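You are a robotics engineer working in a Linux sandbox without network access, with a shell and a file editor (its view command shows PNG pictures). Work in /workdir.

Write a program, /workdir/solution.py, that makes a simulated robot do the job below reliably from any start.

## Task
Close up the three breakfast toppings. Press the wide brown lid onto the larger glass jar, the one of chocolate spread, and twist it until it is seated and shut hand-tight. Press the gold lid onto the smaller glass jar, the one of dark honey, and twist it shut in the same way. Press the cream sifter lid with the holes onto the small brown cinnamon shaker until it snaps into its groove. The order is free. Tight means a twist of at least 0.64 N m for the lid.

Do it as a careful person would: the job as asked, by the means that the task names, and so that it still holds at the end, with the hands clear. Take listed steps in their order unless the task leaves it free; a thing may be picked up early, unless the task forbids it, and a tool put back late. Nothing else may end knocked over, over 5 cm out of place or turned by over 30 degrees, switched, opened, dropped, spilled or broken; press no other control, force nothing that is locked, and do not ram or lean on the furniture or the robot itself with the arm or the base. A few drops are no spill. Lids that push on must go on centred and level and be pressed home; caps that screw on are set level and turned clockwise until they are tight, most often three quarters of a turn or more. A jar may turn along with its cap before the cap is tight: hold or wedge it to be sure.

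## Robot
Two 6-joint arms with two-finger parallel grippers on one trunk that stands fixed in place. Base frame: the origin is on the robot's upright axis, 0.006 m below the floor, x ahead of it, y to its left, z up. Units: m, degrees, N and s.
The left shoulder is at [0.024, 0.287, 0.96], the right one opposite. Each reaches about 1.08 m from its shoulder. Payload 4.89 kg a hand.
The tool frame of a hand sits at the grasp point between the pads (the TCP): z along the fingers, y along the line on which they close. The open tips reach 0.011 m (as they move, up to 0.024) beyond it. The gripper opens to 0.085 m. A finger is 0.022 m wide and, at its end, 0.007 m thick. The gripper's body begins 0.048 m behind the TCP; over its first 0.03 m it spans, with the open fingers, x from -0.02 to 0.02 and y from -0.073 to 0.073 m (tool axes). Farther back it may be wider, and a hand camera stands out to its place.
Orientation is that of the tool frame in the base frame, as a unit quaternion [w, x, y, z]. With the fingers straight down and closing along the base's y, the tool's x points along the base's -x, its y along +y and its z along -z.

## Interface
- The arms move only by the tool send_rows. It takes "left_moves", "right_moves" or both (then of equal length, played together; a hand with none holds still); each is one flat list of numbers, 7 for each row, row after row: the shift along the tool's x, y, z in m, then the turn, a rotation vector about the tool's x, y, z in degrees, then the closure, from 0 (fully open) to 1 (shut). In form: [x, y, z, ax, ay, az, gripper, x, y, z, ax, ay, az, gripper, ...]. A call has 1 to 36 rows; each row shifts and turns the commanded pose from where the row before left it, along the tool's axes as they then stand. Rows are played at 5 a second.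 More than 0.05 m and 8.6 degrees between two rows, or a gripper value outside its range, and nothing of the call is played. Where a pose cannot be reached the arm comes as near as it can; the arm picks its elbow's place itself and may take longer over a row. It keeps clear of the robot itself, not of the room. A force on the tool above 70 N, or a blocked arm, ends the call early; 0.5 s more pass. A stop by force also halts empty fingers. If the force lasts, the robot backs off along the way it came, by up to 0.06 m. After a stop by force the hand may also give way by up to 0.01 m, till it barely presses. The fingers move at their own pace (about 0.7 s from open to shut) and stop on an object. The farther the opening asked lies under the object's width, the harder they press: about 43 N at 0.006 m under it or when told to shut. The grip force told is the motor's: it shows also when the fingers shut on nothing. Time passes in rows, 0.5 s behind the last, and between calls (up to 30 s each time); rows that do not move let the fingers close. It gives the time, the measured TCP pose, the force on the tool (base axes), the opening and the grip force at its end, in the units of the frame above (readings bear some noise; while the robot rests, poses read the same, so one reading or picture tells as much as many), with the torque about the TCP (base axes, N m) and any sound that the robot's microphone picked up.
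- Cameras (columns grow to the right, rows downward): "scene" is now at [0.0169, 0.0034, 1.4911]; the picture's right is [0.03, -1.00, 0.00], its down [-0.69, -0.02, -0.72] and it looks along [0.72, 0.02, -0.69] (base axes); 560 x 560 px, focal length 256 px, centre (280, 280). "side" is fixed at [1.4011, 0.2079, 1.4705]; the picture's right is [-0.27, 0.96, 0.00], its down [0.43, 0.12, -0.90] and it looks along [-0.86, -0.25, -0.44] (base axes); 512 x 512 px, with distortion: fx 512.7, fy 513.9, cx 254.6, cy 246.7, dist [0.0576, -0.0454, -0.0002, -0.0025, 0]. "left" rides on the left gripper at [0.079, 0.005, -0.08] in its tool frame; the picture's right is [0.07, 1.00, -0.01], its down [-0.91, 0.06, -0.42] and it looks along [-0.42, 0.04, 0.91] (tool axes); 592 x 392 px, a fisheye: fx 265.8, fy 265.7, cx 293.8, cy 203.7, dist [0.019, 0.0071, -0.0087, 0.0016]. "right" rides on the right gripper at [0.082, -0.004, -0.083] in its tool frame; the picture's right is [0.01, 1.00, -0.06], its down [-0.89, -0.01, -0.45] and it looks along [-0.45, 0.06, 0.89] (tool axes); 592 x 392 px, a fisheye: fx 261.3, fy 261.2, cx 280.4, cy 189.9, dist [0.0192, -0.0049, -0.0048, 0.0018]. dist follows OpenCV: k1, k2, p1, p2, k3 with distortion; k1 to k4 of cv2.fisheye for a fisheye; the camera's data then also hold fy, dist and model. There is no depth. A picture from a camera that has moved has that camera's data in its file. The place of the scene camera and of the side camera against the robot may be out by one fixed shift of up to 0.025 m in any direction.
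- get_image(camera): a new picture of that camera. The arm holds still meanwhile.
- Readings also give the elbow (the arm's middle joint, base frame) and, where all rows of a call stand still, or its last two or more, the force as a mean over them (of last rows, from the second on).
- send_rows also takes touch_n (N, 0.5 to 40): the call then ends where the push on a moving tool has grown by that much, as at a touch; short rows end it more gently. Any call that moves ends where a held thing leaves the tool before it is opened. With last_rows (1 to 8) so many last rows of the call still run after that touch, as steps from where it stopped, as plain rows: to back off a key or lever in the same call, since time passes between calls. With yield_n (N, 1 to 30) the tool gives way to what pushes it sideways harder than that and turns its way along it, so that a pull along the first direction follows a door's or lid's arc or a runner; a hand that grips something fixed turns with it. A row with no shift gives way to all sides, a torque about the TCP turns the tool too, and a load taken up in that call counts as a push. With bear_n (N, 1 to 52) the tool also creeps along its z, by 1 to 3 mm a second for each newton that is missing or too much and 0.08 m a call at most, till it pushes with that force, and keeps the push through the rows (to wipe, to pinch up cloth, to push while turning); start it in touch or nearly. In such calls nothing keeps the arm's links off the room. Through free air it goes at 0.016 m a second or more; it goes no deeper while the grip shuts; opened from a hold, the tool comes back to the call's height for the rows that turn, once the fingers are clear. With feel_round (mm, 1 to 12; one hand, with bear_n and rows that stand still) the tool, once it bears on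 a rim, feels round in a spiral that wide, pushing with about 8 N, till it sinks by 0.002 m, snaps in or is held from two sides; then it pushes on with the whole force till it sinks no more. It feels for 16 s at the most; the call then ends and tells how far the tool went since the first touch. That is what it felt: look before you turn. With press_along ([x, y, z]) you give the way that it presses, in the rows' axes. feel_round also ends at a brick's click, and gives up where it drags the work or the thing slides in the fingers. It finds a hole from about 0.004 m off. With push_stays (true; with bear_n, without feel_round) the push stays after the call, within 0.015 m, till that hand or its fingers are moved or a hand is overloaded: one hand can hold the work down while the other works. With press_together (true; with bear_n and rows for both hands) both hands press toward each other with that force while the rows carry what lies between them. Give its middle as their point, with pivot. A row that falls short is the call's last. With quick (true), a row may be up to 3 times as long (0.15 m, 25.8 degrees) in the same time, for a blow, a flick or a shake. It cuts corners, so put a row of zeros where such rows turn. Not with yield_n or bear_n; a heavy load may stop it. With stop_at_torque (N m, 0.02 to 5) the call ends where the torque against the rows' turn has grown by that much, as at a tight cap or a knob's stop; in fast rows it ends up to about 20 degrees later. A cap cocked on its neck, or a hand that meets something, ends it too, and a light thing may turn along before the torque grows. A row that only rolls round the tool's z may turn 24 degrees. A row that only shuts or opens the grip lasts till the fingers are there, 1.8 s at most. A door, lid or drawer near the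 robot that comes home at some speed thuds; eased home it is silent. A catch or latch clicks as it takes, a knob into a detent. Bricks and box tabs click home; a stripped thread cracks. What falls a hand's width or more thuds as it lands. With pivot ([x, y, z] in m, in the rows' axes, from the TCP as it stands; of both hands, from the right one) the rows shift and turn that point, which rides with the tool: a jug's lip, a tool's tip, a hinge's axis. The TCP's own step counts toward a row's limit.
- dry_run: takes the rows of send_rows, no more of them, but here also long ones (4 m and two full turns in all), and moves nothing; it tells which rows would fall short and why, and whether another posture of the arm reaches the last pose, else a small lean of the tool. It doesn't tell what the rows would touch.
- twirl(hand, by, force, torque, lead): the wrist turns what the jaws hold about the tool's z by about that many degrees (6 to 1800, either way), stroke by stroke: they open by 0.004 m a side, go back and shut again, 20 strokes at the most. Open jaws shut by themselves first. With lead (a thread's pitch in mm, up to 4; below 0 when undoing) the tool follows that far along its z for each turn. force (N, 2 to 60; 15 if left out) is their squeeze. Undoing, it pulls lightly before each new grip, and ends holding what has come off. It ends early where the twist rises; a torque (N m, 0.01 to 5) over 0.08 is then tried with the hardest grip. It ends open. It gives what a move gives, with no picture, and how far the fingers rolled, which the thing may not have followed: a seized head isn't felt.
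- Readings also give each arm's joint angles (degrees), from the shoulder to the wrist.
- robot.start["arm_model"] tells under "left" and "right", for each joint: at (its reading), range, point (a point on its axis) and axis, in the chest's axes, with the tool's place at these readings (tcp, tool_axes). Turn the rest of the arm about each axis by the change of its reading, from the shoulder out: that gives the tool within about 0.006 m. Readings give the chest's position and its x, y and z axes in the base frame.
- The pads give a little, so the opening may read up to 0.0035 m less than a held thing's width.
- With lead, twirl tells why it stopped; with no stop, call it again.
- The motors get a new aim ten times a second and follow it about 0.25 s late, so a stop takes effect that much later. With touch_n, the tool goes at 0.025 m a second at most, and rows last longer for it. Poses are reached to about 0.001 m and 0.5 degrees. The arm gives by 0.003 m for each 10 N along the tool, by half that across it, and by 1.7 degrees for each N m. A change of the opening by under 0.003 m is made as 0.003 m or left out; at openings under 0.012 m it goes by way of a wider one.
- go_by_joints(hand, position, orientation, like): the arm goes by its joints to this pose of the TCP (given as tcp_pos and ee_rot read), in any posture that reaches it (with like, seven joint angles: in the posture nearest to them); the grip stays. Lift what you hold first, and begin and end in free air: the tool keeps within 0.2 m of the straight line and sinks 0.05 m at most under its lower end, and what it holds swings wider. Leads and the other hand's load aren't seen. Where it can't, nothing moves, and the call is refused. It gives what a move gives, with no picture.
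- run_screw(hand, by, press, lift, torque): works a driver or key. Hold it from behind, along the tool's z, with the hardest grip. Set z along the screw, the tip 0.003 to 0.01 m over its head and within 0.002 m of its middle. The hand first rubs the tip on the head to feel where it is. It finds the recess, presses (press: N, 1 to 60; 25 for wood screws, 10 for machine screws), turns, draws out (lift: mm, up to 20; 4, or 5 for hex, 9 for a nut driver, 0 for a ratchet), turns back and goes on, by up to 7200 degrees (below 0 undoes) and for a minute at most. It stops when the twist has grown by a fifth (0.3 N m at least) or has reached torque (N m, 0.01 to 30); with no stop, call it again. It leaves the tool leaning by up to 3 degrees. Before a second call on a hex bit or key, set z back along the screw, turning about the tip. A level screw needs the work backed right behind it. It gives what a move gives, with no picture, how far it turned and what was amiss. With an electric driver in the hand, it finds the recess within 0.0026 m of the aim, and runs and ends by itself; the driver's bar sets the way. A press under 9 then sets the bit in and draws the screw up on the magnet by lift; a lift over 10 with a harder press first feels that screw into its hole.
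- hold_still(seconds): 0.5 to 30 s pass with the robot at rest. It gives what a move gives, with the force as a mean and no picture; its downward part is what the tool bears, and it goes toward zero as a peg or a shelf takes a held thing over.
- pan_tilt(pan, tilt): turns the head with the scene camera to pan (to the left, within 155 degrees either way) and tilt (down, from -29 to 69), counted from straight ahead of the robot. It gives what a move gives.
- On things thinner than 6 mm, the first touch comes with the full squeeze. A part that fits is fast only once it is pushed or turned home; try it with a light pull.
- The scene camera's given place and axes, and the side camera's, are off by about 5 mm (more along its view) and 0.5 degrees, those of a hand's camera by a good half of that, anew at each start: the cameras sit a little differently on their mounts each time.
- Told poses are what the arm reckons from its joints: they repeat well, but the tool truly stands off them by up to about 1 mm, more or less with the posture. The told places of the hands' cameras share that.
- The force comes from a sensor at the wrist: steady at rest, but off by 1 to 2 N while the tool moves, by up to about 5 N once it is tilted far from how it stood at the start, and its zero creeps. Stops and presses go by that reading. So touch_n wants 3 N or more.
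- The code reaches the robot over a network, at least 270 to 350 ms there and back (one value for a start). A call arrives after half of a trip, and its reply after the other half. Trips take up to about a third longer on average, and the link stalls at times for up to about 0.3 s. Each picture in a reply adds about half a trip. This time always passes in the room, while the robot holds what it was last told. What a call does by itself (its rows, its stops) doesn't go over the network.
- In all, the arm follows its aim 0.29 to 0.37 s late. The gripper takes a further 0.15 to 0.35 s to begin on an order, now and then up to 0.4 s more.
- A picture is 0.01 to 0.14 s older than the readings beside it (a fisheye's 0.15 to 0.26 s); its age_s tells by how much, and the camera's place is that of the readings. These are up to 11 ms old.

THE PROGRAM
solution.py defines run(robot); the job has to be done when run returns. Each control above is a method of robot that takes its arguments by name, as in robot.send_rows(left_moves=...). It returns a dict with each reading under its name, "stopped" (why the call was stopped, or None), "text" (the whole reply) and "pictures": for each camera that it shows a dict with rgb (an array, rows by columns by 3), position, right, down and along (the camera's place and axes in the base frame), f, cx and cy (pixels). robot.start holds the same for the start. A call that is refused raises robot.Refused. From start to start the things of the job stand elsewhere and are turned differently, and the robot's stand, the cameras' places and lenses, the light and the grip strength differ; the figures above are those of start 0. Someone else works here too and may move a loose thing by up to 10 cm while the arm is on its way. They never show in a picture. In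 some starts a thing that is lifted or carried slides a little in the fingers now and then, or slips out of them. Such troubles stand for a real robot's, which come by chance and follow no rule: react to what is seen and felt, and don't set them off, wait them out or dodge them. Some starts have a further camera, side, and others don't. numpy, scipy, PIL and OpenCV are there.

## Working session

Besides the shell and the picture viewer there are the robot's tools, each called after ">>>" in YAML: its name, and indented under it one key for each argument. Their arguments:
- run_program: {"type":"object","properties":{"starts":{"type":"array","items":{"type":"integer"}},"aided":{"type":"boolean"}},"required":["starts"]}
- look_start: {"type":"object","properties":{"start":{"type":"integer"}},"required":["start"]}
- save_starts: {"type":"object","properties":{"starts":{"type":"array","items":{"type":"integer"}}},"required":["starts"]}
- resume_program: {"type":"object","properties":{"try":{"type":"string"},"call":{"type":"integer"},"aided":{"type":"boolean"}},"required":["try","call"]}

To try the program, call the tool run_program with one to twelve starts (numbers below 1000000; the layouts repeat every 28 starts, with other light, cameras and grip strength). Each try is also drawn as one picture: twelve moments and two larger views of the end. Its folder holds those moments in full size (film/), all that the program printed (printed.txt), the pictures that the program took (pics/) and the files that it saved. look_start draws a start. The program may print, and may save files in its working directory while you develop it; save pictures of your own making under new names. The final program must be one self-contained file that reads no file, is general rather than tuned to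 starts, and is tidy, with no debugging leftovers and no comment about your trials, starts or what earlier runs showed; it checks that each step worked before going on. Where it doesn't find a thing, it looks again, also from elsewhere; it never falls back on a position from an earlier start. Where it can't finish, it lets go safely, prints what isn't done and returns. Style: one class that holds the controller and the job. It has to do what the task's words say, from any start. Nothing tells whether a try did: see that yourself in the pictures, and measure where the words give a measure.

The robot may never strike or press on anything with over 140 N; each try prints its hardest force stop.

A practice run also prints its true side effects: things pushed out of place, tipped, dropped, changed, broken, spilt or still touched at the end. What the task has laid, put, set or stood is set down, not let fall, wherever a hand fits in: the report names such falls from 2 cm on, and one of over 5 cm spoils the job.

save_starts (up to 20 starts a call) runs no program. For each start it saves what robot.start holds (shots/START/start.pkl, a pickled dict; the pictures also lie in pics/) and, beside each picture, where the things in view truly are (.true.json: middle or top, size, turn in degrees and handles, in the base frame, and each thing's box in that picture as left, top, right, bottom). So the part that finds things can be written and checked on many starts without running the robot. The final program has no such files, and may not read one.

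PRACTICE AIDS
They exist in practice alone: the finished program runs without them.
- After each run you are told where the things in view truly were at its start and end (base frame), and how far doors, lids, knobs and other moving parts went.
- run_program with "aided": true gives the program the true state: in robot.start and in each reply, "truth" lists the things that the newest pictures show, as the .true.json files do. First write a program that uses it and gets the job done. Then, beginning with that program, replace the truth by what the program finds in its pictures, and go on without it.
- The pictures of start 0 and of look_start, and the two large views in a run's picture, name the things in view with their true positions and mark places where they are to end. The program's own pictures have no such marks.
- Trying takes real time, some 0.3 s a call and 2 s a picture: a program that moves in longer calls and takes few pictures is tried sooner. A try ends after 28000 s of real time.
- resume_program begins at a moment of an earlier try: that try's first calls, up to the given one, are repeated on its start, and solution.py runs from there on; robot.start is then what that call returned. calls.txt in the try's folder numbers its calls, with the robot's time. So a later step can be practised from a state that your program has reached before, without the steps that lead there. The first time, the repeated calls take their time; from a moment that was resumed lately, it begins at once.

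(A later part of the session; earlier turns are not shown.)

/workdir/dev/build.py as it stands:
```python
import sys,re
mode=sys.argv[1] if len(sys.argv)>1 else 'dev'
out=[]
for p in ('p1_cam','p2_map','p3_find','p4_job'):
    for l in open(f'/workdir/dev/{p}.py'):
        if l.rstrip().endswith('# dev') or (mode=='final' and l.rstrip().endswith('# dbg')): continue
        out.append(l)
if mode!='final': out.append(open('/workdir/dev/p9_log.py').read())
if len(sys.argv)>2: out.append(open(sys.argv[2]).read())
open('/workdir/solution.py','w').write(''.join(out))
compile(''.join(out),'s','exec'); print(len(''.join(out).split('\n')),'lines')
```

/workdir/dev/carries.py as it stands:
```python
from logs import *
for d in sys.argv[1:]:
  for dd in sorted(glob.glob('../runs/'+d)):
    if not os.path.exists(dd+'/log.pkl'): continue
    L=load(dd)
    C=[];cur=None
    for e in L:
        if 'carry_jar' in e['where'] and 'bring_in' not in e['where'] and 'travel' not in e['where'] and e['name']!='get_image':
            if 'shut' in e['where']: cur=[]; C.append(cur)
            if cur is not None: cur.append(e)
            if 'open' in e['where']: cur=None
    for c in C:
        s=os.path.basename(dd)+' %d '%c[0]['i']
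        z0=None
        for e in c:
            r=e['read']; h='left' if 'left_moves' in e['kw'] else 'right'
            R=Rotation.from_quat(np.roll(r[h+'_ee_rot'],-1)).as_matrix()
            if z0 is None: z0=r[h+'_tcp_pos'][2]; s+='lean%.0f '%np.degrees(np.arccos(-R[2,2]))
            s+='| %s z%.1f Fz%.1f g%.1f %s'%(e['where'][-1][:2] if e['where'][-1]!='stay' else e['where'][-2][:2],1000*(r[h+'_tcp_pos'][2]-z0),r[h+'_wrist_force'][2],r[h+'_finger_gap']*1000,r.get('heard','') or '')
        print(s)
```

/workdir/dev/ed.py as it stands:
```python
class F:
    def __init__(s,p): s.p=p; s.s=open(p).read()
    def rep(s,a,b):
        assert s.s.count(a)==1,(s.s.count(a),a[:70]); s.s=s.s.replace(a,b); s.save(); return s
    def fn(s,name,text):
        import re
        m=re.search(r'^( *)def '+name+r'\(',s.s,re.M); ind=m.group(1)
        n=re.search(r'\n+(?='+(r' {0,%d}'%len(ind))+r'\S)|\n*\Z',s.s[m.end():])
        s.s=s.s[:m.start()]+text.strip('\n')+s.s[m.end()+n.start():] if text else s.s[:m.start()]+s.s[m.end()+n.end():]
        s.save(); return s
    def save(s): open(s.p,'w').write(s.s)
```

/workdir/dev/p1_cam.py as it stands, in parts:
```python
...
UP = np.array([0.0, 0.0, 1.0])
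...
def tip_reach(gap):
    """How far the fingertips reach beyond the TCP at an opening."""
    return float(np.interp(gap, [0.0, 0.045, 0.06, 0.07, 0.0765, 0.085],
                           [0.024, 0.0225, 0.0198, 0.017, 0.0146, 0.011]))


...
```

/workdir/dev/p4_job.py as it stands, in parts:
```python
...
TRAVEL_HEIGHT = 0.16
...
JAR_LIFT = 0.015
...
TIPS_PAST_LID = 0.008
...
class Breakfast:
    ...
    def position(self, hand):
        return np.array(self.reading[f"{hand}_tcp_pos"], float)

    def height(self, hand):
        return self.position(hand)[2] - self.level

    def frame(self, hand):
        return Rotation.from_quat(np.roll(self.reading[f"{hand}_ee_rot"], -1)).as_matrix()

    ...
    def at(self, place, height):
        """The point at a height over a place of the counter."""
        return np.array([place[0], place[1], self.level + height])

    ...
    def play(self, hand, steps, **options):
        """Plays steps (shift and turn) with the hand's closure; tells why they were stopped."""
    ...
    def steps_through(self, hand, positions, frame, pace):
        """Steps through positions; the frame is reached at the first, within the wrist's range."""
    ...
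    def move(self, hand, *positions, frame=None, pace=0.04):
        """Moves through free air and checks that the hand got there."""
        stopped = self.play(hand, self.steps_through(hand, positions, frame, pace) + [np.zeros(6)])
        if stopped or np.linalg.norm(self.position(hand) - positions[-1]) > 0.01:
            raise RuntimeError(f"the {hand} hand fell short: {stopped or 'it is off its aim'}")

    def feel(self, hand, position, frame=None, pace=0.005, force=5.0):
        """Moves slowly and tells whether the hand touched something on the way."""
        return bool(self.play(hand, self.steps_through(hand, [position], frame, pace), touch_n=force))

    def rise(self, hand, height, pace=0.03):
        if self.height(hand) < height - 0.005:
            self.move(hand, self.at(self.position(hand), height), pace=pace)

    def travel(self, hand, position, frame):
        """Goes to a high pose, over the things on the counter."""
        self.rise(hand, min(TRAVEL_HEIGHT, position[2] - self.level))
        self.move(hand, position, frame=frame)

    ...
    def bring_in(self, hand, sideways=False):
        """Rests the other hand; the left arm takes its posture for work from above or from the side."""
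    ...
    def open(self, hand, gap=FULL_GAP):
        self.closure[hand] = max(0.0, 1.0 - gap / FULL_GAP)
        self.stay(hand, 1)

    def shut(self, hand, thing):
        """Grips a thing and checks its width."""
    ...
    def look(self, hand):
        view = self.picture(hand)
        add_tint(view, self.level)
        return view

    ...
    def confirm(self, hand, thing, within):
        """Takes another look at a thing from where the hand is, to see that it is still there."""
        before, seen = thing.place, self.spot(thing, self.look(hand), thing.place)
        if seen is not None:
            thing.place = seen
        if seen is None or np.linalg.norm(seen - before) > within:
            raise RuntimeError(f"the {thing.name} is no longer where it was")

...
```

View /tmp/a.png

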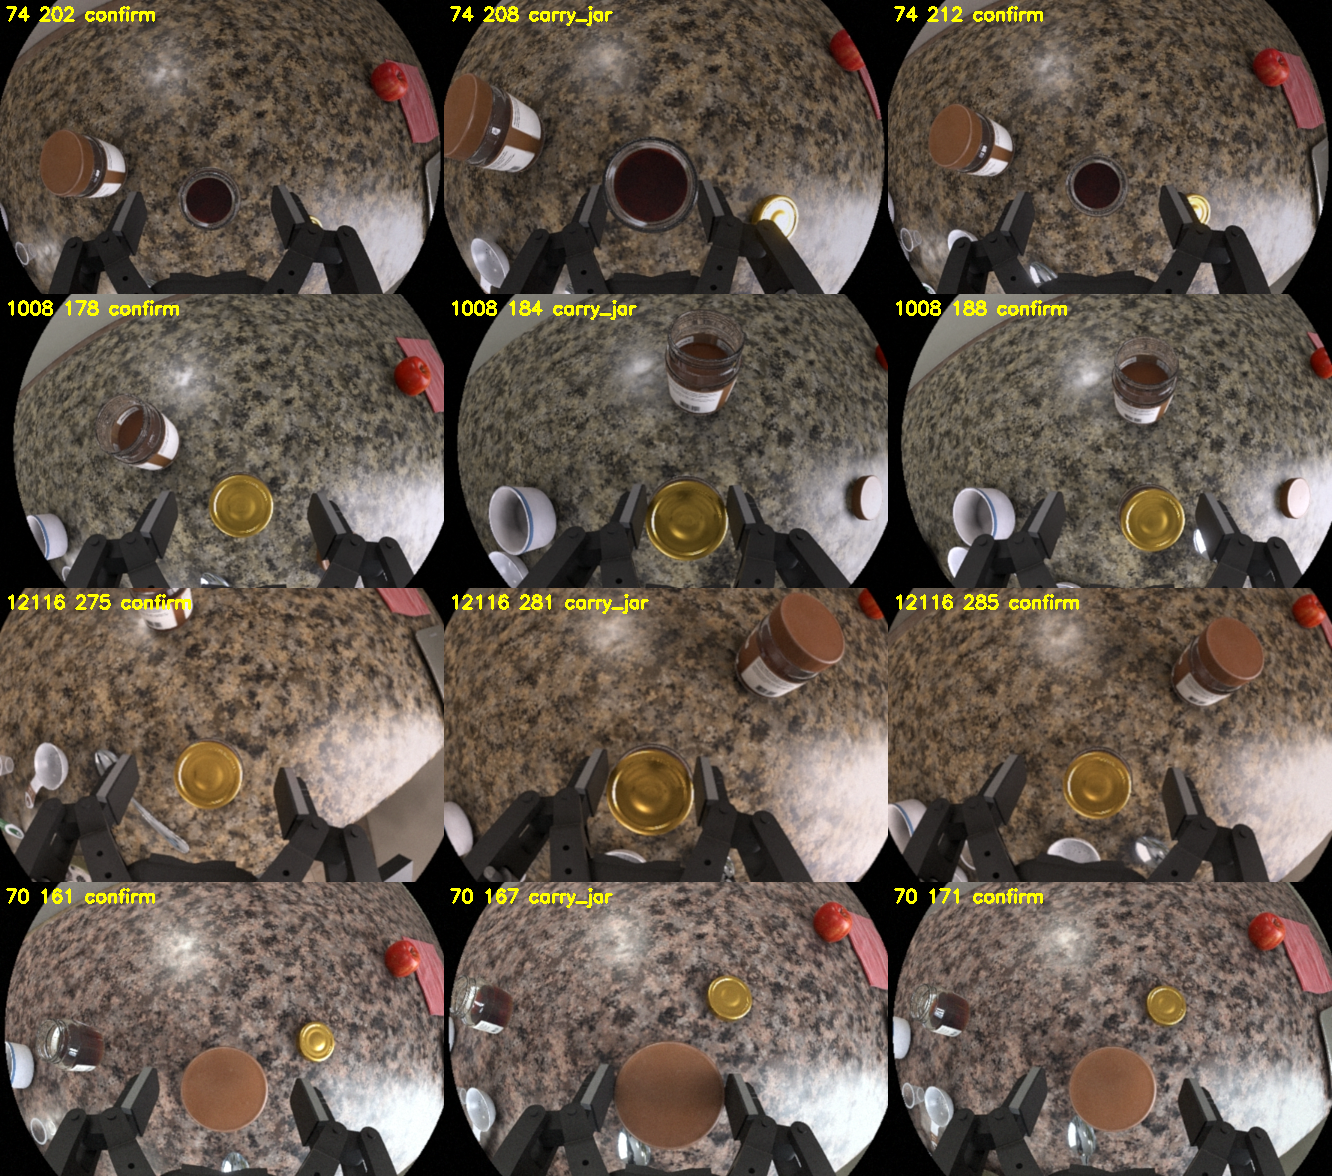

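```bash
cd /workdir/dev && python carries.py '022_*' '024_*' '025_*' '026_*' '027_*' '028_*' | cut -c1-150
```

```text
022_start20 167 lean35 | sh z0.0 Fz0.9 g69.7 | mo z4.3 Fz-3.3 g69.7 | mo z6.6 Fz-3.5 g69.7 | mo z6.4 Fz-3.7 g69.7 | fe z0.2 Fz-2.8 g69.7 | op z0.3 Fz0
022_start20 257 lean35 | sh z0.0 Fz0.9 g59.2 | mo z6.3 Fz-3.5 g59.2 | mo z6.0 Fz-3.3 g59.2 | mo z5.9 Fz-2.8 g59.2 | fe z0.3 Fz0.0 g59.2 | op z-0.9 Fz1
022_start21 169 lean35 | sh z0.0 Fz2.8 g72.9 | mo z3.7 Fz-4.6 g72.9 | mo z7.4 Fz-4.6 g72.9 | fe z0.5 Fz-2.8 g72.9 | op z0.6 Fz0.2 g85.2 
022_start21 182 lean35 | sh z0.0 Fz0.5 g68.7 | mo z3.4 Fz-3.9 g68.7 | mo z5.3 Fz-4.1 g68.7 | fe z0.1 Fz-3.0 g68.7 | op z0.2 Fz0.4 g85.2 
022_start21 281 lean35 | sh z0.0 Fz0.7 g58.8 | mo z4.5 Fz-3.9 g58.8 | mo z9.0 Fz-4.0 g58.8 | fe z-0.1 Fz-1.0 g58.8 | op z-1.0 Fz0.0 g85.2 
022_start21 298 lean35 | sh z0.0 Fz2.6 g72.9 | mo z3.2 Fz-4.2 g72.9 | mo z6.3 Fz-4.1 g72.9 | fe z0.7 Fz-2.8 g72.9 | op z0.8 Fz0.3 g85.2 
022_start22 99 lean35 | sh z0.0 Fz3.6 g75.6 | mo z3.1 Fz-4.2 g75.6 | mo z5.8 Fz-4.4 g75.6 | fe z0.0 Fz-2.5 g75.6 | op z0.1 Fz0.6 g84.8 
022_start22 190 lean35 | sh z0.0 Fz0.5 g72.9 | mo z3.6 Fz-4.5 g72.9 | mo z6.6 Fz-4.1 g72.9 | fe z-0.2 Fz-1.6 g72.9 | op z-1.1 Fz0.7 g85.3 
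022_start22 203 lean35 | sh z0.0 Fz0.6 g69.7 | mo z4.7 Fz-3.9 g69.7 | mo z7.7 Fz-3.5 g69.7 | fe z0.1 Fz-1.8 g69.7 | op z0.2 Fz0.4 g85.3 
022_start22 292 lean35 | sh z0.0 Fz0.8 g59.1 | mo z3.9 Fz-3.8 g59.1 | mo z6.6 Fz-3.0 g59.1 | fe z0.0 Fz-0.6 g59.1 | op z-1.0 Fz1.2 g85.3 
022_start22 309 lean35 | sh z0.0 Fz1.0 g72.9 | mo z3.5 Fz-3.2 g72.9 | mo z6.3 Fz-3.8 g72.9 | fe z0.2 Fz-2.4 g72.9 | op z0.3 Fz0.5 g85.3 
022_start25 88 lean35 | sh z0.0 Fz-1.0 g77.2 | mo z4.6 Fz-6.8 g77.2 | mo z6.7 Fz-6.4 g77.2 | fe z0.0 Fz-5.8 g77.2 | op z0.1 Fz-1.9 g85.3 
022_start25 219 lean35 | sh z0.0 Fz-2.0 g73.5 | mo z3.4 Fz-6.7 g73.5 | mo z10.0 Fz1.2 g73.2 | fe z10.0 Fz-3.5 g73.2 | op z10.0 Fz-2.2 g85.3 
022_start25 232 lean35 | sh z0.0 Fz-1.6 g69.5 | mo z4.8 Fz-6.2 g69.5 | mo z8.2 Fz-5.8 g69.5 | fe z0.2 Fz-3.9 g69.5 | op z-1.0 Fz-1.5 g84.8 
022_start25 335 lean35 | sh z0.0 Fz0.6 g58.7 | mo z3.6 Fz-7.0 g58.7 | mo z6.2 Fz-6.5 g58.7 | fe z0.1 Fz-4.7 g58.7 | op z0.2 Fz-2.2 g85.3 
022_start25 352 lean35 | sh z0.0 Fz-1.8 g73.2 | mo z4.6 Fz-7.1 g73.2 | mo z10.1 Fz1.3 g72.7 | fe z9.9 Fz-3.2 g72.7 | op z10.0 Fz-2.1 g84.8 
022_start26 164 lean0 | sh z0.0 Fz0.9 g67.6 | mo z7.1 Fz-3.9 g67.6 | mo z6.5 Fz-4.1 g67.6 | fe z0.4 Fz-3.9 g67.6 | op z0.5 Fz0.1 g85.3 
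022_start26 251 lean0 | sh z0.0 Fz3.0 g59.3 | mo z3.5 Fz-3.8 g59.3 | mo z5.1 Fz-4.2 g59.3 | fe z0.3 Fz-2.8 g59.3 | op z0.3 Fz0.4 g85.3 
022_start27 82 lean35 | sh z0.0 Fz1.3 g75.6 | mo z4.0 Fz-4.8 g75.6 | mo z5.9 Fz-4.1 g75.6 | fe z0.1 Fz-2.3 g75.6 | op z0.3 Fz0.3 g85.0 
022_start27 174 lean35 | sh z0.0 Fz0.3 g69.1 | mo z4.1 Fz-4.1 g69.1 | mo z8.1 Fz4.1 g67.7 | fe z8.1 Fz0.7 g67.7 | op z8.1 Fz0.0 g85.0 
022_start27 268 lean35 | sh z0.0 Fz2.6 g58.7 | mo z2.9 Fz-5.3 g58.7 | mo z6.2 Fz-4.0 g58.7 | fe z0.3 Fz-2.4 g58.7 | op z0.3 Fz0.1 g85.3 
022_start27 285 lean35 | sh z0.0 Fz0.5 g72.4 | mo z4.0 Fz-4.4 g72.4 | mo z10.0 Fz3.5 g72.4 | fe z9.9 Fz-1.1 g72.4 | op z10.1 Fz0.1 g85.3 
024_start18 85 lean35 | sh z0.0 Fz1.4 g77.2 | mo z3.9 Fz-5.3 g77.2 | mo z6.8 Fz-4.3 g77.2 | fe z0.0 Fz-2.4 g77.2 | op z-0.9 Fz-0.6 g85.2 
024_start18 310 lean35 | sh z0.0 Fz3.3 g73.6 | mo z3.3 Fz-4.0 g73.6 | mo z7.1 Fz-4.3 g73.6 | fe z0.3 Fz-2.6 g73.6 | op z0.4 Fz0.1 g85.2 
024_start19 83 lean35 | sh z0.0 Fz0.5 g75.5 | mo z3.5 Fz-4.1 g75.5 | mo z6.4 Fz-3.5 g75.5 | fe z0.0 Fz-2.4 g75.5 | op z0.1 Fz0.6 g84.8 
024_start19 182 lean35 | sh z0.0 Fz0.3 g68.8 | mo z6.5 Fz-3.7 g68.8 | mo z6.1 Fz-3.7 g68.8 | mo z6.7 Fz-3.6 g68.8 | fe z0.1 Fz-2.9 g68.8 | op z0.2 Fz0
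024_start19 272 lean0 | sh z0.0 Fz0.9 g59.2 | mo z3.0 Fz-3.7 g59.2 | mo z6.4 Fz-3.7 g59.2 | fe z0.4 Fz-2.5 g59.2 | op z0.5 Fz0.5 g84.8 
024_start19 289 lean35 | sh z0.0 Fz0.3 g73.3 | mo z5.6 Fz-4.3 g73.3 | mo z7.5 Fz-4.3 g73.3 | fe z0.2 Fz-3.3 g73.3 | op z-0.3 Fz0.3 g85.1 
024_start41 89 lean35 | sh z0.0 Fz1.3 g76.0 | mo z3.7 Fz-3.7 g76.0 | mo z9.5 Fz4.6 g73.3 | fe z11.9 Fz4.6 g71.8 | op z9.7 Fz0.6 g85.0 
024_start41 183 lean45 | sh z0.0 Fz1.7 g67.1 | mo z5.9 Fz-2.7 g67.1 | mo z6.9 Fz4.0 g68.3 | fe z6.9 Fz2.0 g68.3 | op z6.6 Fz0.5 g85.0 
024_start41 287 lean45 | sh z0.0 Fz4.2 g58.5 | mo z3.4 Fz-3.5 g58.5 | mo z6.6 Fz-3.4 g58.5 | fe z0.3 Fz-1.6 g58.5 | op z0.5 Fz0.8 g85.0 
024_start41 304 lean35 | sh z0.0 Fz1.3 g72.9 | mo z4.0 Fz-3.5 g72.9 | mo z6.2 Fz-4.1 g72.9 | fe z0.4 Fz-2.4 g72.9 | op z0.5 Fz0.3 g85.0 
024_start49 179 lean35 | sh z0.0 Fz0.4 g72.7 | mo z4.0 Fz-5.2 g72.7 | mo z7.4 Fz-5.0 g72.7 | fe z0.5 Fz-2.9 g72.7 | op z0.5 Fz0.3 g85.3 
024_start49 192 lean35 | sh z0.0 Fz-0.2 g68.8 | mo z5.4 Fz-4.9 g68.8 | mo z8.3 Fz-4.3 g68.0 | fe z0.5 Fz-1.2 g68.0 | op z-0.5 Fz-0.5 g85.3 
024_start49 293 lean35 | sh z0.0 Fz0.4 g58.7 | mo z2.5 Fz-4.8 g58.7 | mo z5.9 Fz-4.3 g58.7 | fe z0.0 Fz-2.7 g58.7 | op z0.1 Fz-0.3 g85.3 
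024_start49 310 lean35 | sh z0.0 Fz3.2 g72.7 | mo z3.0 Fz-4.9 g72.7 | mo z7.0 Fz-4.6 g72.7 | fe z0.0 Fz-3.2 g72.7 | op z0.1 Fz0.1 g85.3 
024_start51 181 lean35 | sh z0.0 Fz0.1 g69.2 | mo z6.4 Fz-4.6 g69.2 | mo z5.2 Fz-4.6 g68.8 | fe z0.9 Fz-1.7 g68.8 | op z-0.4 Fz-0.2 g85.2 
024_start51 272 lean55 | sh z0.0 Fz-0.2 g59.2 | mo z4.9 Fz-4.7 g59.2 | mo z6.5 Fz-4.6 g59.2 | mo z5.8 Fz-4.6 g59.2 | fe z0.1 Fz-2.3 g59.2 | op z-0.9 F
024_start51 293 lean35 | sh z0.0 Fz0.0 g58.8 | mo z4.4 Fz-4.1 g58.8 | mo z7.0 Fz-3.7 g58.8 | fe z0.2 Fz-2.3 g58.8 | op z0.2 Fz-0.1 g85.2 
024_start52 176 lean35 | sh z0.0 Fz1.2 g69.6 | mo z3.7 Fz-3.5 g69.6 | mo z7.6 Fz-2.6 g69.6 | mo z7.3 Fz-3.2 g69.6 | fe z0.0 Fz-1.4 g69.6 | op z0.1 Fz1
024_start52 268 lean55 | sh z0.0 Fz1.9 g58.5 | mo z5.1 Fz-2.3 g58.5 | mo z4.9 Fz-2.2 g58.5 | mo z6.8 Fz-2.2 g58.5 | fe z0.1 Fz-0.3 g58.5 | op z-0.9 Fz
024_start52 288 lean55 | sh z0.0 Fz1.8 g58.5 | mo z4.6 Fz-2.2 g58.5 | mo z6.9 Fz-2.4 g58.5 | fe z0.1 Fz-0.3 g58.5 | op z-1.0 Fz2.0 g84.7 
025_start67 84 lean45 | sh z0.0 Fz1.7 g68.7 | mo z5.3 Fz-2.3 g68.7 | mo z7.0 Fz-2.6 g68.7 | fe z0.3 Fz0.0 g68.7 | op z-0.9 Fz1.6 g85.3 
025_start67 178 lean35 | sh z0.0 Fz1.6 g58.5 | mo z3.5 Fz-2.7 g58.5 | mo z8.9 Fz4.9 g55.8 | fe z9.0 Fz2.0 g55.8 | op z8.8 Fz1.4 g85.3 
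025_start67 201 lean45 | sh z0.0 Fz1.3 g58.8 | mo z4.1 Fz-2.8 g58.8 | mo z5.9 Fz-2.7 g58.8 | fe z0.3 Fz-1.2 g58.8 | op z0.4 Fz1.2 g85.3 
025_start67 222 lean45 | sh z0.0 Fz2.1 g75.5 | mo z4.5 Fz-3.0 g75.5 | mo z7.8 Fz-3.2 g75.5 | fe z0.1 Fz-1.2 g75.5 | op z-1.0 Fz1.2 g84.7 
025_start67 313 lean45 | sh z0.0 Fz3.9 g73.4 | mo z3.5 Fz-3.6 g73.4 | mo z6.5 Fz-3.6 g73.1 | fe z0.4 Fz-2.0 g73.1 | op z0.6 Fz0.9 g84.7 
025_start68 89 lean35 | sh z0.0 Fz2.7 g75.1 | mo z4.4 Fz-2.3 g75.1 | mo z6.7 Fz-1.5 g75.1 | fe z0.0 Fz0.2 g75.1 | op z-1.1 Fz2.2 g84.7 
025_start68 192 lean35 | sh z0.0 Fz5.0 g73.4 | mo z2.5 Fz-2.4 g73.4 | mo z6.0 Fz-1.4 g73.4 | fe z0.3 Fz-0.1 g73.4 | op z0.4 Fz2.3 g85.3 
025_start68 216 lean20 | sh z0.0 Fz-0.4 g69.7 | mo z4.8 Fz-3.9 g69.7 | mo z7.8 Fz-4.1 g69.7 | fe z0.1 Fz-2.5 g69.7 | op z-0.7 Fz0.1 g85.3 
025_start68 315 lean20 | sh z0.0 Fz-0.4 g59.2 | mo z4.3 Fz-4.6 g59.2 | mo z7.0 Fz-4.4 g59.2 | fe z0.4 Fz-2.5 g59.2 | op z0.4 Fz-0.2 g84.7 
025_start69 93 lean35 | sh z0.0 Fz-0.3 g75.7 | mo z3.8 Fz-5.8 g75.7 | mo z6.7 Fz-5.8 g75.7 | fe z0.1 Fz-3.2 g75.7 | op z0.1 Fz-1.2 g85.3 
025_start69 189 lean35 | sh z0.0 Fz-0.4 g72.0 | mo z5.8 Fz-5.8 g72.0 | mo z7.0 Fz-6.1 g72.0 | fe z0.3 Fz-3.6 g72.0 | op z0.3 Fz-0.5 g84.8 
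025_start69 213 lean20 | sh z0.0 Fz0.2 g69.7 | mo z3.5 Fz-3.9 g69.7 | mo z7.6 Fz-3.7 g69.7 | fe z0.2 Fz-1.8 g69.7 | op z0.3 Fz0.6 g85.3 
025_start69 320 lean20 | sh z0.0 Fz1.1 g58.5 | mo z4.4 Fz-3.3 g58.5 | mo z6.9 Fz-3.4 g58.5 | fe z0.2 Fz-1.6 g58.5 | op z-0.6 Fz0.6 g85.3 
025_start74 83 lean35 | sh z0.0 Fz1.8 g76.0 | mo z4.8 Fz-3.0 g76.0 | mo z7.6 Fz-2.7 g76.0 | fe z-0.2 Fz-0.7 g76.0 | op z0.0 Fz1.6 g85.2 
025_start74 191 lean35 | sh z0.0 Fz1.9 g73.2 | mo z3.7 Fz-2.7 g73.2 | mo z8.0 Fz-2.7 g73.2 | fe z0.2 Fz-1.2 g73.2 | op z0.3 Fz1.1 g84.8 
025_start74 211 lean35 | sh z0.0 Fz1.5 g68.4 | mo z5.1 Fz-3.1 g68.4 | mo z6.2 Fz-2.6 g68.4 | fe z0.2 Fz-1.6 g68.4 | op z0.2 Fz1.0 g85.2 
025_start74 311 lean35 | sh z0.0 Fz3.5 g58.8 | mo z3.1 Fz-2.9 g58.8 | mo z6.2 Fz-2.9 g58.8 | fe z0.1 Fz-1.8 g58.8 | op z0.2 Fz0.9 g85.2 
025_start75 85 lean35 | sh z0.0 Fz3.0 g76.0 | mo z4.2 Fz-4.9 g76.0 | mo z7.3 Fz-4.8 g76.0 | fe z0.1 Fz-3.5 g76.0 | op z0.2 Fz-0.4 g85.2 
025_start75 184 lean35 | sh z0.0 Fz0.0 g73.2 | mo z3.6 Fz-5.3 g73.2 | mo z6.7 Fz-5.1 g73.2 | fe z-0.1 Fz-3.3 g73.2 | op z-0.1 Fz-0.3 g85.2 
025_start75 205 lean35 | sh z0.0 Fz0.0 g72.5 | mo z6.1 Fz-5.3 g72.5 | mo z5.6 Fz-5.0 g72.5 | fe z0.2 Fz-3.2 g72.5 | op z0.2 Fz-0.4 g84.8 
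025_start75 218 lean35 | sh z0.0 Fz0.5 g68.8 | mo z6.9 Fz-4.9 g68.8 | mo z6.2 Fz-4.7 g68.8 | fe z0.4 Fz-4.3 g68.8 | op z0.4 Fz-0.9 g85.2 
025_start75 317 lean35 | sh z0.0 Fz-0.1 g58.8 | mo z4.7 Fz-4.9 g58.8 | mo z7.3 Fz-4.9 g58.8 | fe z0.7 Fz-3.1 g58.3 | op z0.8 Fz-0.4 g85.2 
025_start75 334 lean35 | sh z0.0 Fz2.5 g73.2 | mo z2.5 Fz-5.0 g73.2 | mo z6.5 Fz-5.0 g73.2 | fe z0.3 Fz-2.9 g73.2 | op z0.4 Fz-0.1 g85.2 
025_start79 178 lean35 | sh z0.0 Fz3.7 g73.6 | mo z3.6 Fz-3.3 g73.6 | mo z6.6 Fz-3.3 g73.6 | fe z-0.1 Fz-1.6 g73.6 | op z-0.1 Fz1.2 g85.2 
025_start79 192 lean35 | sh z0.0 Fz1.7 g67.6 | mo z4.9 Fz-3.2 g67.6 | mo z6.0 Fz-3.8 g67.6 | fe z0.0 Fz-1.4 g67.6 | op z0.0 Fz1.2 g85.2 
025_start79 291 lean35 | sh z0.0 Fz1.5 g58.8 | mo z5.9 Fz-3.8 g58.8 | mo z7.9 Fz-2.9 g58.8 | fe z0.3 Fz-1.1 g58.8 | op z0.4 Fz1.2 g85.2 
025_start79 311 lean35 | sh z0.0 Fz1.8 g73.6 | mo z3.7 Fz-3.4 g73.6 | mo z7.0 Fz-3.5 g73.6 | fe z0.2 Fz-1.8 g73.6 | op z0.4 Fz1.2 g85.2 
025_start80 178 lean20 | sh z0.0 Fz0.3 g69.6 | mo z4.3 Fz-3.9 g69.6 | mo z8.3 Fz-3.9 g69.6 | fe z0.1 Fz-2.1 g69.6 | op z-0.9 Fz0.2 g85.1 
025_start80 281 lean20 | sh z0.0 Fz0.5 g58.4 | mo z3.0 Fz-4.0 g58.4 | mo z5.8 Fz-3.6 g58.4 | fe z0.0 Fz-1.0 g58.4 | op z-1.1 Fz0.0 g84.8 
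025_start82 165 lean35 | sh z0.0 Fz2.0 g73.3 | mo z3.3 Fz-4.8 g73.3 | mo z5.7 Fz-5.1 g73.3 | fe z0.0 Fz-3.7 g73.3 | op z0.0 Fz-0.6 g85.1 
025_start82 178 lean35 | sh z0.0 Fz-1.0 g69.6 | mo z3.7 Fz-4.8 g69.6 | mo z6.4 Fz-4.7 g69.6 | fe z0.0 Fz-3.4 g69.6 | op z0.0 Fz-1.0 g85.1 
025_start82 267 lean35 | sh z0.0 Fz-0.3 g58.9 | mo z4.7 Fz-4.9 g58.9 | mo z8.2 Fz-4.5 g58.9 | fe z0.0 Fz-2.1 g58.9 | op z-0.6 Fz-0.3 g85.1 
025_start82 284 lean35 | sh z0.0 Fz0.4 g73.3 | mo z4.1 Fz-5.0 g73.3 | mo z6.3 Fz-4.8 g73.3 | fe z0.2 Fz-3.0 g73.3 | op z0.3 Fz-0.1 g85.1 
026_start58 165 lean20 | sh z0.0 Fz0.2 g68.4 | mo z4.5 Fz-4.1 g68.4 | mo z6.3 Fz-3.3 g67.3 | mo z6.7 Fz-3.9 g67.3 | fe z2.4 Fz-2.4 g67.3 | op z2.5 Fz0
026_start58 255 lean20 | sh z0.0 Fz0.2 g59.7 | mo z3.9 Fz-4.0 g59.7 | mo z7.8 Fz-3.9 g59.7 | fe z0.3 Fz-2.1 g59.7 | op z0.4 Fz0.3 g85.1 
026_start60 169 lean35 | sh z0.0 Fz0.7 g69.3 | mo z3.5 Fz-3.4 g69.3 | mo z7.6 Fz-3.6 g69.3 | fe z0.0 Fz-2.4 g69.3 | op z0.1 Fz-0.2 g84.7 
026_start60 262 lean35 | sh z0.0 Fz0.7 g59.2 | mo z3.9 Fz-3.4 g59.2 | mo z5.3 Fz-4.2 g59.2 | fe z-0.1 Fz-1.8 g59.2 | op z-1.2 Fz0.0 g84.7 
026_start62 83 lean35 | sh z0.0 Fz1.1 g76.9 | mo z4.7 Fz-4.3 g76.9 | mo z6.4 Fz-4.5 g76.9 | fe z0.3 Fz-2.5 g76.9 | op z0.4 Fz-0.1 g85.1 
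026_start62 188 lean35 | sh z0.0 Fz0.7 g71.9 | mo z2.4 Fz-4.3 g71.9 | mo z6.7 Fz-4.1 g71.9 | fe z-0.1 Fz-2.2 g71.9 | op z0.1 Fz0.4 g84.8 
026_start62 209 lean35 | sh z0.0 Fz1.6 g68.6 | mo z4.3 Fz-3.5 g68.6 | mo z7.4 Fz-3.0 g68.6 | fe z0.1 Fz-2.5 g68.6 | op z0.2 Fz0.8 g85.1 
026_start62 316 lean35 | sh z0.0 Fz3.7 g59.1 | mo z3.0 Fz-3.1 g59.1 | mo z6.7 Fz-3.1 g59.1 | fe z0.0 Fz-0.3 g59.1 | op z-1.2 Fz1.1 g84.8 
026_start63 169 lean35 | sh z0.0 Fz1.0 g73.5 | mo z3.4 Fz-6.3 g73.5 | mo z6.7 Fz-5.9 g73.5 | fe z0.2 Fz-4.2 g73.5 | op z0.3 Fz-1.6 g85.3 
026_start63 182 lean35 | sh z0.0 Fz-1.1 g68.9 | mo z5.8 Fz-5.7 g68.9 | mo z6.4 Fz-5.3 g68.9 | fe z-0.1 Fz-2.6 g68.9 | op z-0.8 Fz-1.1 g85.3 
026_start63 271 lean35 | sh z0.0 Fz-0.9 g59.6 | mo z4.1 Fz-5.4 g59.6 | mo z6.9 Fz-5.6 g59.6 | fe z0.7 Fz-3.8 g59.6 | op z0.8 Fz-1.2 g85.3 
026_start63 288 lean35 | sh z0.0 Fz1.8 g73.5 | mo z3.9 Fz-6.1 g73.5 | mo z7.0 Fz-6.0 g73.5 | fe z0.8 Fz-4.3 g73.5 | op z0.9 Fz-1.1 g85.3 
026_start65 170 lean35 | sh z0.0 Fz2.9 g73.3 | mo z3.1 Fz-4.4 g73.3 | mo z9.0 Fz4.1 g73.3 | fe z9.0 Fz0.0 g73.3 | op z9.1 Fz0.5 g84.8 
026_start65 183 lean35 | sh z0.0 Fz1.0 g68.0 | mo z3.9 Fz-4.0 g68.0 | mo z5.3 Fz-3.8 g67.7 | fe z0.4 Fz-1.7 g67.7 | op z0.4 Fz-0.2 g85.1 
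026_start65 277 lean35 | sh z0.0 Fz0.3 g59.2 | mo z4.1 Fz-4.2 g59.2 | mo z8.1 Fz2.2 g56.9 | fe z8.2 Fz1.4 g56.9 | op z8.2 Fz0.5 g85.1 
026_start65 294 lean35 | sh z0.0 Fz2.3 g73.3 | mo z3.8 Fz-4.4 g73.3 | mo z6.6 Fz-3.9 g73.3 | fe z0.5 Fz-1.6 g73.3 | op z-1.0 Fz-0.1 g85.1 
026_start70 168 lean35 | sh z0.0 Fz1.4 g73.6 | mo z3.6 Fz-4.9 g73.6 | mo z7.1 Fz-3.6 g73.6 | fe z0.3 Fz-2.5 g73.6 | op z0.4 Fz0.1 g84.9 
026_start70 181 lean35 | sh z0.0 Fz1.9 g69.7 | mo z4.1 Fz-3.0 g69.7 | mo z6.6 Fz-3.2 g69.7 | fe z-0.1 Fz-1.8 g69.7 | op z-0.1 Fz1.1 g84.9 
026_start70 276 lean35 | sh z0.0 Fz1.7 g59.6 | mo z4.2 Fz-3.3 g59.6 | mo z10.7 Fz5.6 g59.1 | fe z10.8 Fz0.6 g59.1 | op z10.8 Fz0.7 g85.1 
026_start70 293 lean35 | sh z0.0 Fz3.6 g73.6 | mo z3.3 Fz-3.5 g73.6 | mo z9.2 Fz3.2 g73.1 | fe z9.2 Fz-0.8 g73.1 | op z9.2 Fz0.5 g85.1 
026_start71 169 lean35 | sh z0.0 Fz0.5 g67.5 | mo z4.6 Fz-3.4 g67.5 | mo z7.1 Fz-3.4 g67.5 | mo z7.1 Fz-3.2 g67.5 | fe z-0.3 Fz-2.8 g67.5 | op z-0.3 F
026_start71 261 lean35 | sh z0.0 Fz1.0 g59.1 | mo z4.9 Fz-3.7 g59.1 | mo z8.2 Fz-3.6 g59.1 | mo z8.8 Fz-3.5 g59.1 | fe z0.5 Fz-0.7 g59.1 | op z-0.3 Fz
026_start72 169 lean35 | sh z0.0 Fz1.2 g69.1 | mo z4.8 Fz-3.2 g69.1 | mo z7.1 Fz-2.8 g69.1 | fe z0.3 Fz-1.8 g69.1 | op z0.4 Fz0.8 g84.8 
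026_start72 257 lean35 | sh z0.0 Fz1.3 g59.2 | mo z3.8 Fz-2.8 g59.2 | mo z7.9 Fz-3.2 g59.2 | fe z0.1 Fz-1.6 g59.2 | op z0.1 Fz0.7 g85.2 
026_start73 85 lean35 | sh z0.0 Fz0.9 g75.6 | mo z5.8 Fz-5.8 g75.6 | mo z6.0 Fz-5.1 g75.6 | fe z0.1 Fz-4.2 g75.6 | op z-0.3 Fz-0.8 g85.2 
026_start73 183 lean35 | sh z0.0 Fz-0.2 g73.6 | mo z3.7 Fz-5.7 g73.6 | mo z6.2 Fz-5.8 g73.6 | fe z-0.2 Fz-4.1 g73.6 | op z-0.1 Fz-0.5 g85.2 
026_start73 204 lean35 | sh z0.0 Fz-1.4 g69.6 | mo z4.5 Fz-5.0 g69.6 | mo z9.0 Fz3.1 g68.4 | fe z9.0 Fz-1.6 g68.4 | op z9.0 Fz-1.6 g84.8 
026_start73 298 lean35 | sh z0.0 Fz-1.0 g59.2 | mo z3.7 Fz-4.8 g59.2 | mo z6.2 Fz-5.3 g59.2 | fe z0.1 Fz-3.1 g59.2 | op z0.1 Fz-0.9 g84.8 
026_start76 175 lean35 | sh z0.0 Fz0.6 g71.9 | mo z3.8 Fz-4.2 g71.9 | mo z7.1 Fz-3.7 g71.9 | fe z0.2 Fz-1.2 g71.9 | op z-0.7 Fz0.4 g84.9 
026_start76 188 lean35 | sh z0.0 Fz0.3 g69.1 | mo z4.5 Fz-4.0 g69.1 | mo z16.1 Fz18.9 g60.5 | fe z20.1 Fz7.5 g55.5 | op z23.7 Fz-0.2 g84.9 
026_start76 302 lean35 | sh z0.0 Fz2.9 g59.2 | mo z3.9 Fz-4.4 g59.2 | mo z6.9 Fz-3.7 g59.2 | fe z0.2 Fz-1.2 g59.2 | op z-0.9 Fz0.3 g84.9 
026_start76 319 lean35 | sh z0.0 Fz-0.4 g72.5 | mo z3.7 Fz-5.3 g72.5 | mo z5.6 Fz-5.2 g72.5 | fe z0.3 Fz-3.3 g72.5 | op z0.4 Fz-0.3 g84.9 
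026_start83 83 lean35 | sh z0.0 Fz-0.1 g75.6 | mo z4.7 Fz-4.7 g75.6 | mo z6.2 Fz-4.0 g75.6 | fe z0.1 Fz-2.3 g75.6 | op z-0.7 Fz-0.4 g85.1 
026_start83 187 lean35 | sh z0.0 Fz1.1 g72.8 | mo z4.5 Fz-4.3 g72.4 | mo z8.1 Fz-4.9 g72.4 | fe z0.6 Fz-2.8 g72.4 | op z0.6 Fz0.3 g85.1 
026_start83 208 lean35 | sh z0.0 Fz0.5 g69.3 | mo z3.7 Fz-4.1 g69.3 | mo z4.7 Fz-4.2 g68.9 | mo z5.4 Fz-3.6 g68.9 | fe z0.3 Fz-3.2 g68.3 | op z0.4 Fz-
026_start83 303 lean35 | sh z0.0 Fz-0.3 g58.8 | mo z3.2 Fz-4.1 g58.8 | mo z6.1 Fz-3.9 g58.8 | mo z6.4 Fz-4.2 g58.8 | fe z0.0 Fz-3.8 g58.8 | op z0.1 Fz
027_start0 122 lean35 | sh z0.0 Fz1.0 g67.7 | mo z16.1 Fz-3.3 g67.7 | mo z15.4 Fz-3.2 g67.7 | fe z4.3 Fz-1.0 g67.7 | op z4.4 Fz1.4 g85.1 
027_start0 241 lean35 | sh z0.0 Fz1.2 g58.7 | mo z14.8 Fz-3.5 g58.7 | mo z15.5 Fz3.0 g41.3 | fe z17.2 Fz2.0 g0.0 | op z16.4 Fz1.3 g85.1 
027_start0 264 lean35 | sh z0.0 Fz1.2 g58.7 | mo z15.8 Fz-3.0 g58.7 | mo z16.0 Fz-3.4 g58.7 | fe z0.1 Fz-1.0 g58.7 | op z0.1 Fz0.8 g85.1 
027_start0 285 lean35 | sh z0.0 Fz2.2 g76.6 | mo z14.1 Fz-3.1 g76.6 | mo z15.7 Fz-3.4 g76.6 | fe z0.3 Fz-1.5 g76.6 | op z0.4 Fz0.7 g85.1 
027_start0 410 lean35 | sh z0.0 Fz3.8 g72.9 | mo z14.1 Fz-3.5 g72.9 | mo z15.6 Fz-2.8 g72.9 | fe z-0.1 Fz-0.6 g72.9 | op z0.1 Fz1.5 g85.1 
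028_start5 293 lean20 | sh z0.0 Fz0.7 g67.5 | mo z15.2 Fz-3.8 g67.5 | mo z14.3 Fz-3.4 g67.5 | fe z-0.1 Fz-1.9 g67.5 | op z0.0 Fz1.0 g85.1 
028_start5 350 lean35 | sh z0.0 Fz2.2 g69.3 | mo z14.5 Fz-2.7 g69.3 | mo z16.1 Fz-2.2 g69.3 | fe z0.0 Fz-0.8 g69.3 | op z0.1 Fz1.6 g84.7 
028_start5 372 lean20 | sh z0.0 Fz0.9 g67.5 | mo z15.4 Fz-3.6 g67.5 | mo z14.5 Fz-3.6 g67.5 | fe z-0.3 Fz-2.3 g67.5 | op z-0.2 Fz0.7 g85.1 
028_start5 464 lean35 | sh z0.0 Fz1.8 g59.2 | mo z14.1 Fz-2.8 g59.2 | mo z13.1 Fz-2.3 g59.2 | fe z0.0 Fz-0.7 g59.2 | op z0.0 Fz1.5 g84.7 
028_start8 154 lean35 | sh z0.0 Fz0.4 g69.5 | mo z15.4 Fz-4.6 g69.5 | mo z15.4 Fz-4.1 g69.5 | fe z0.1 Fz-2.7 g69.5 | op z0.2 Fz0.1 g85.3 
028_start8 216 lean35 | sh z0.0 Fz0.3 g69.5 | mo z13.2 Fz-4.5 g69.5 | mo z12.9 Fz-4.1 g69.5 | fe z0.0 Fz-2.3 g69.5 | op z0.1 Fz-0.2 g85.3 
028_start8 253 lean35 | sh z0.0 Fz0.4 g76.9 | mo z13.6 Fz-4.6 g76.9 | mo z15.6 Fz-4.7 g76.9 | fe z0.2 Fz-3.0 g76.9 | op z0.2 Fz0.2 g85.3 
028_start8 314 lean35 | sh z0.0 Fz0.8 g76.9 | mo z15.1 Fz-4.4 g76.9 | mo z16.4 Fz-4.2 g76.9 | fe z0.4 Fz-2.2 g76.9 | op z0.5 Fz0.2 g85.3 
028_start8 338 lean35 | sh z0.0 Fz-0.4 g69.5 | mo z13.9 Fz-4.3 g69.5 | mo z13.1 Fz-4.2 g69.5 | fe z0.1 Fz-2.5 g69.5 | op z0.4 Fz0.0 g85.3 
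028_start8 447 lean35 | sh z0.0 Fz0.3 g59.2 | mo z14.2 Fz-4.5 g59.2 | mo z15.2 Fz-4.5 g59.2 | fe z0.2 Fz-2.1 g59.2 | op z0.2 Fz0.1 g85.3 
028_start8 470 lean35 | sh z0.0 Fz0.9 g76.4 | mo z14.2 Fz-4.5 g76.4 | mo z14.0 Fz-4.5 g76.4 | fe z0.0 Fz-2.2 g76.0 | op z0.1 Fz-0.1 g85.3 
028_start8 564 lean35 | sh z0.0 Fz0.3 g72.5 | mo z15.2 Fz-4.3 g72.5 | mo z15.5 Fz-4.1 g72.5 | fe z0.0 Fz-1.8 g72.5 | op z0.0 Fz-0.1 g85.3 
```

```bash
cd /workdir/dev && cat > e9.py <<'E'
from ed import F
f=F('p4_job.py')
f.fn('carry_jar','''
    def grip_jar(self, hand, jar, frame):
        """Grips a jar from above, by its lid if that is shut; gives the TCP's offset from the jar's foot."""
        held, grip = jar, jar.top_grip * UP
        if jar.shut:
            held = jar.lid
            lower_edge = jar.height - held.overlap
            grip = (lower_edge - tip_reach(held.width) * frame[2, 2] + 0.011 * frame[2, 0]) * UP
            grip += TIPS_PAST_LID * frame[:, 2]
        self.move(hand, self.at(jar.place, jar.height + 0.036), frame=frame)
        if self.feel(hand, self.at(jar.place, 0.0) + grip, frame, force=4.0):
            jar.tried.append(frame)
            raise RuntimeError(f"the hand met something at the {jar.name}")
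        self.shut(hand, held)
        if jar.home is None:
            jar.home = jar.place
        return grip

    def carry_along(self, hand, jar, frame, way):
        """Carries a jar just clear of the counter, till the way ends or the jar touches, and sets it down."""
        grip = self.grip_jar(hand, jar, frame)
        try:
            self.move(hand, self.at(jar.place, JAR_LIFT) + grip, pace=0.004)
            positions = [self.at(place, JAR_LIFT) + grip for place in way]
            self.play(hand, self.steps_through(hand, positions, frame, 0.005), touch_n=4.0)
            self.look(hand)  # dbg
        finally:
            jar.place = (self.position(hand) - grip)[:2]
            self.feel(hand, self.at(jar.place, -0.007) + grip, pace=0.0015, force=3.5)
            print("z%.0f" % (1000 * (self.height(hand) - grip[2])), end=" ")  # dbg
            self.open(hand)
            self.rise(hand, TRAVEL_HEIGHT, pace=0.015)

    def carry_jar(self, jar, plan):
        """Takes a jar along a planned way; where it slides down in the fingers, it is gripped anew."""
        print("|carry", plan.hand[0], jar.name[:3], len(plan.way), end=" ")  # dbg
        self.bring_in(plan.hand)
        self.travel(plan.hand, self.at(jar.place, TRAVEL_HEIGHT), plan.frame)
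        self.confirm(plan.hand, jar, 0.008)
        for _ in range(4):
            reached = np.linalg.norm(plan.way[:-1] - jar.place, axis=-1).argmin()
            self.carry_along(plan.hand, jar, plan.frame, plan.way[reached + 1:])
            self.confirm(plan.hand, jar, 0.025)
            print("e%.0f" % (1000 * np.linalg.norm(jar.place - plan.way[-1])), end=" ")  # dbg
            if np.linalg.norm(jar.place - plan.way[-1]) < 0.009:
                return
        raise RuntimeError(f"the {jar.name} does not get to the end of its way")
''')
E
python e9.py && python build.py dev && grep -n "def way_costs" -A32 p2_map.py && grep -n "def hand_room" -B18 -A14 p2_map.py
```

```text
1479 lines
125:def way_costs(toll, start):
126-    """The least cost of a way from a cell to each cell of a grid, given each cell's toll."""
127-    costs = np.full(toll.shape, np.inf)
128-    costs[start] = 0.0
129-    for _ in range(2 * len(toll)):
130-        padded = np.pad(costs, 1, constant_values=np.inf)
131-        for i, j in itertools.product(range(3), repeat=2):
132-            if (i, j) != (1, 1):
133-                before = padded[i:i + toll.shape[0], j:j + toll.shape[1]]
134-                costs = np.minimum(costs, before + np.hypot(i - 1, j - 1) * toll)
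135-    return costs
136-
137-
138-def cheapest_way(costs, goal):
139-    """The cells of the cheapest way to a goal."""
140-    padded = np.pad(costs, 1, constant_values=np.inf)
141-    way = [goal]
142-    while costs[way[-1]] > costs.min():
143-        i, j = way[-1]
144-        step = np.unravel_index(padded[i:i + 3, j:j + 3].argmin(), (3, 3))
145-        way.append((i + step[0] - 1, j + step[1] - 1))
146-    return way[::-1]
101-    cells = np.rint((points[..., :table.ndim] - corner) / MAP_CELL).astype(int)
102-    return table[tuple(np.moveaxis(np.clip(cells, 0, np.array(table.shape) - 1), -1, 0))]
103-
104-
105-def distance_field(heights):
106-    """The distance from the mapped things for each cell over the counter; below zero inside them."""
107-    air = MAP_Z >= heights[..., None]
108-    return ndimage.distance_transform_edt(air, MAP_CELL) - ndimage.distance_transform_edt(~air, MAP_CELL)
109-
110-
111-def hand_body(gap):
112-    """Balls that stand for a hand with its camera and wrist: centres in the tool frame, radii."""
113-    camera = ((0.06, 0.1), (-0.02, 0.02), (-0.115, -0.075))
114-    corners = np.concatenate([box_points(*box, 0.022) for box in gripper_boxes(gap) + [camera]])
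115-    wrist = np.outer(np.arange(0.11, 0.29, 0.02), -UP)
116-    return np.concatenate([corners, wrist]), np.repeat([0.0, 0.042], [len(corners), len(wrist)])
117-
118-
119:def hand_room(field, positions, frame, gap=FULL_GAP):
120-    """How far a hand keeps from the things, for TCP positions counted from the counter."""
121-    centres, radii = hand_body(gap)
122-    return (look_up(field, positions[..., None, :] + centres @ frame.T) - radii).min(-1)
123-
124-
125-def way_costs(toll, start):
126-    """The least cost of a way from a cell to each cell of a grid, given each cell's toll."""
127-    costs = np.full(toll.shape, np.inf)
128-    costs[start] = 0.0
129-    for _ in range(2 * len(toll)):
130-        padded = np.pad(costs, 1, constant_values=np.inf)
131-        for i, j in itertools.product(range(3), repeat=2):
132-            if (i, j) != (1, 1):
133-                before = padded[i:i + toll.shape[0], j:j + toll.shape[1]]
```

```bash
cd /workdir/dev && sed -i 's/positions, frame, 0.005), touch_n=4.0)/positions, frame, 0.015), touch_n=4.0)/' p4_job.py && python build.py dev
```

```text
1479 lines
```

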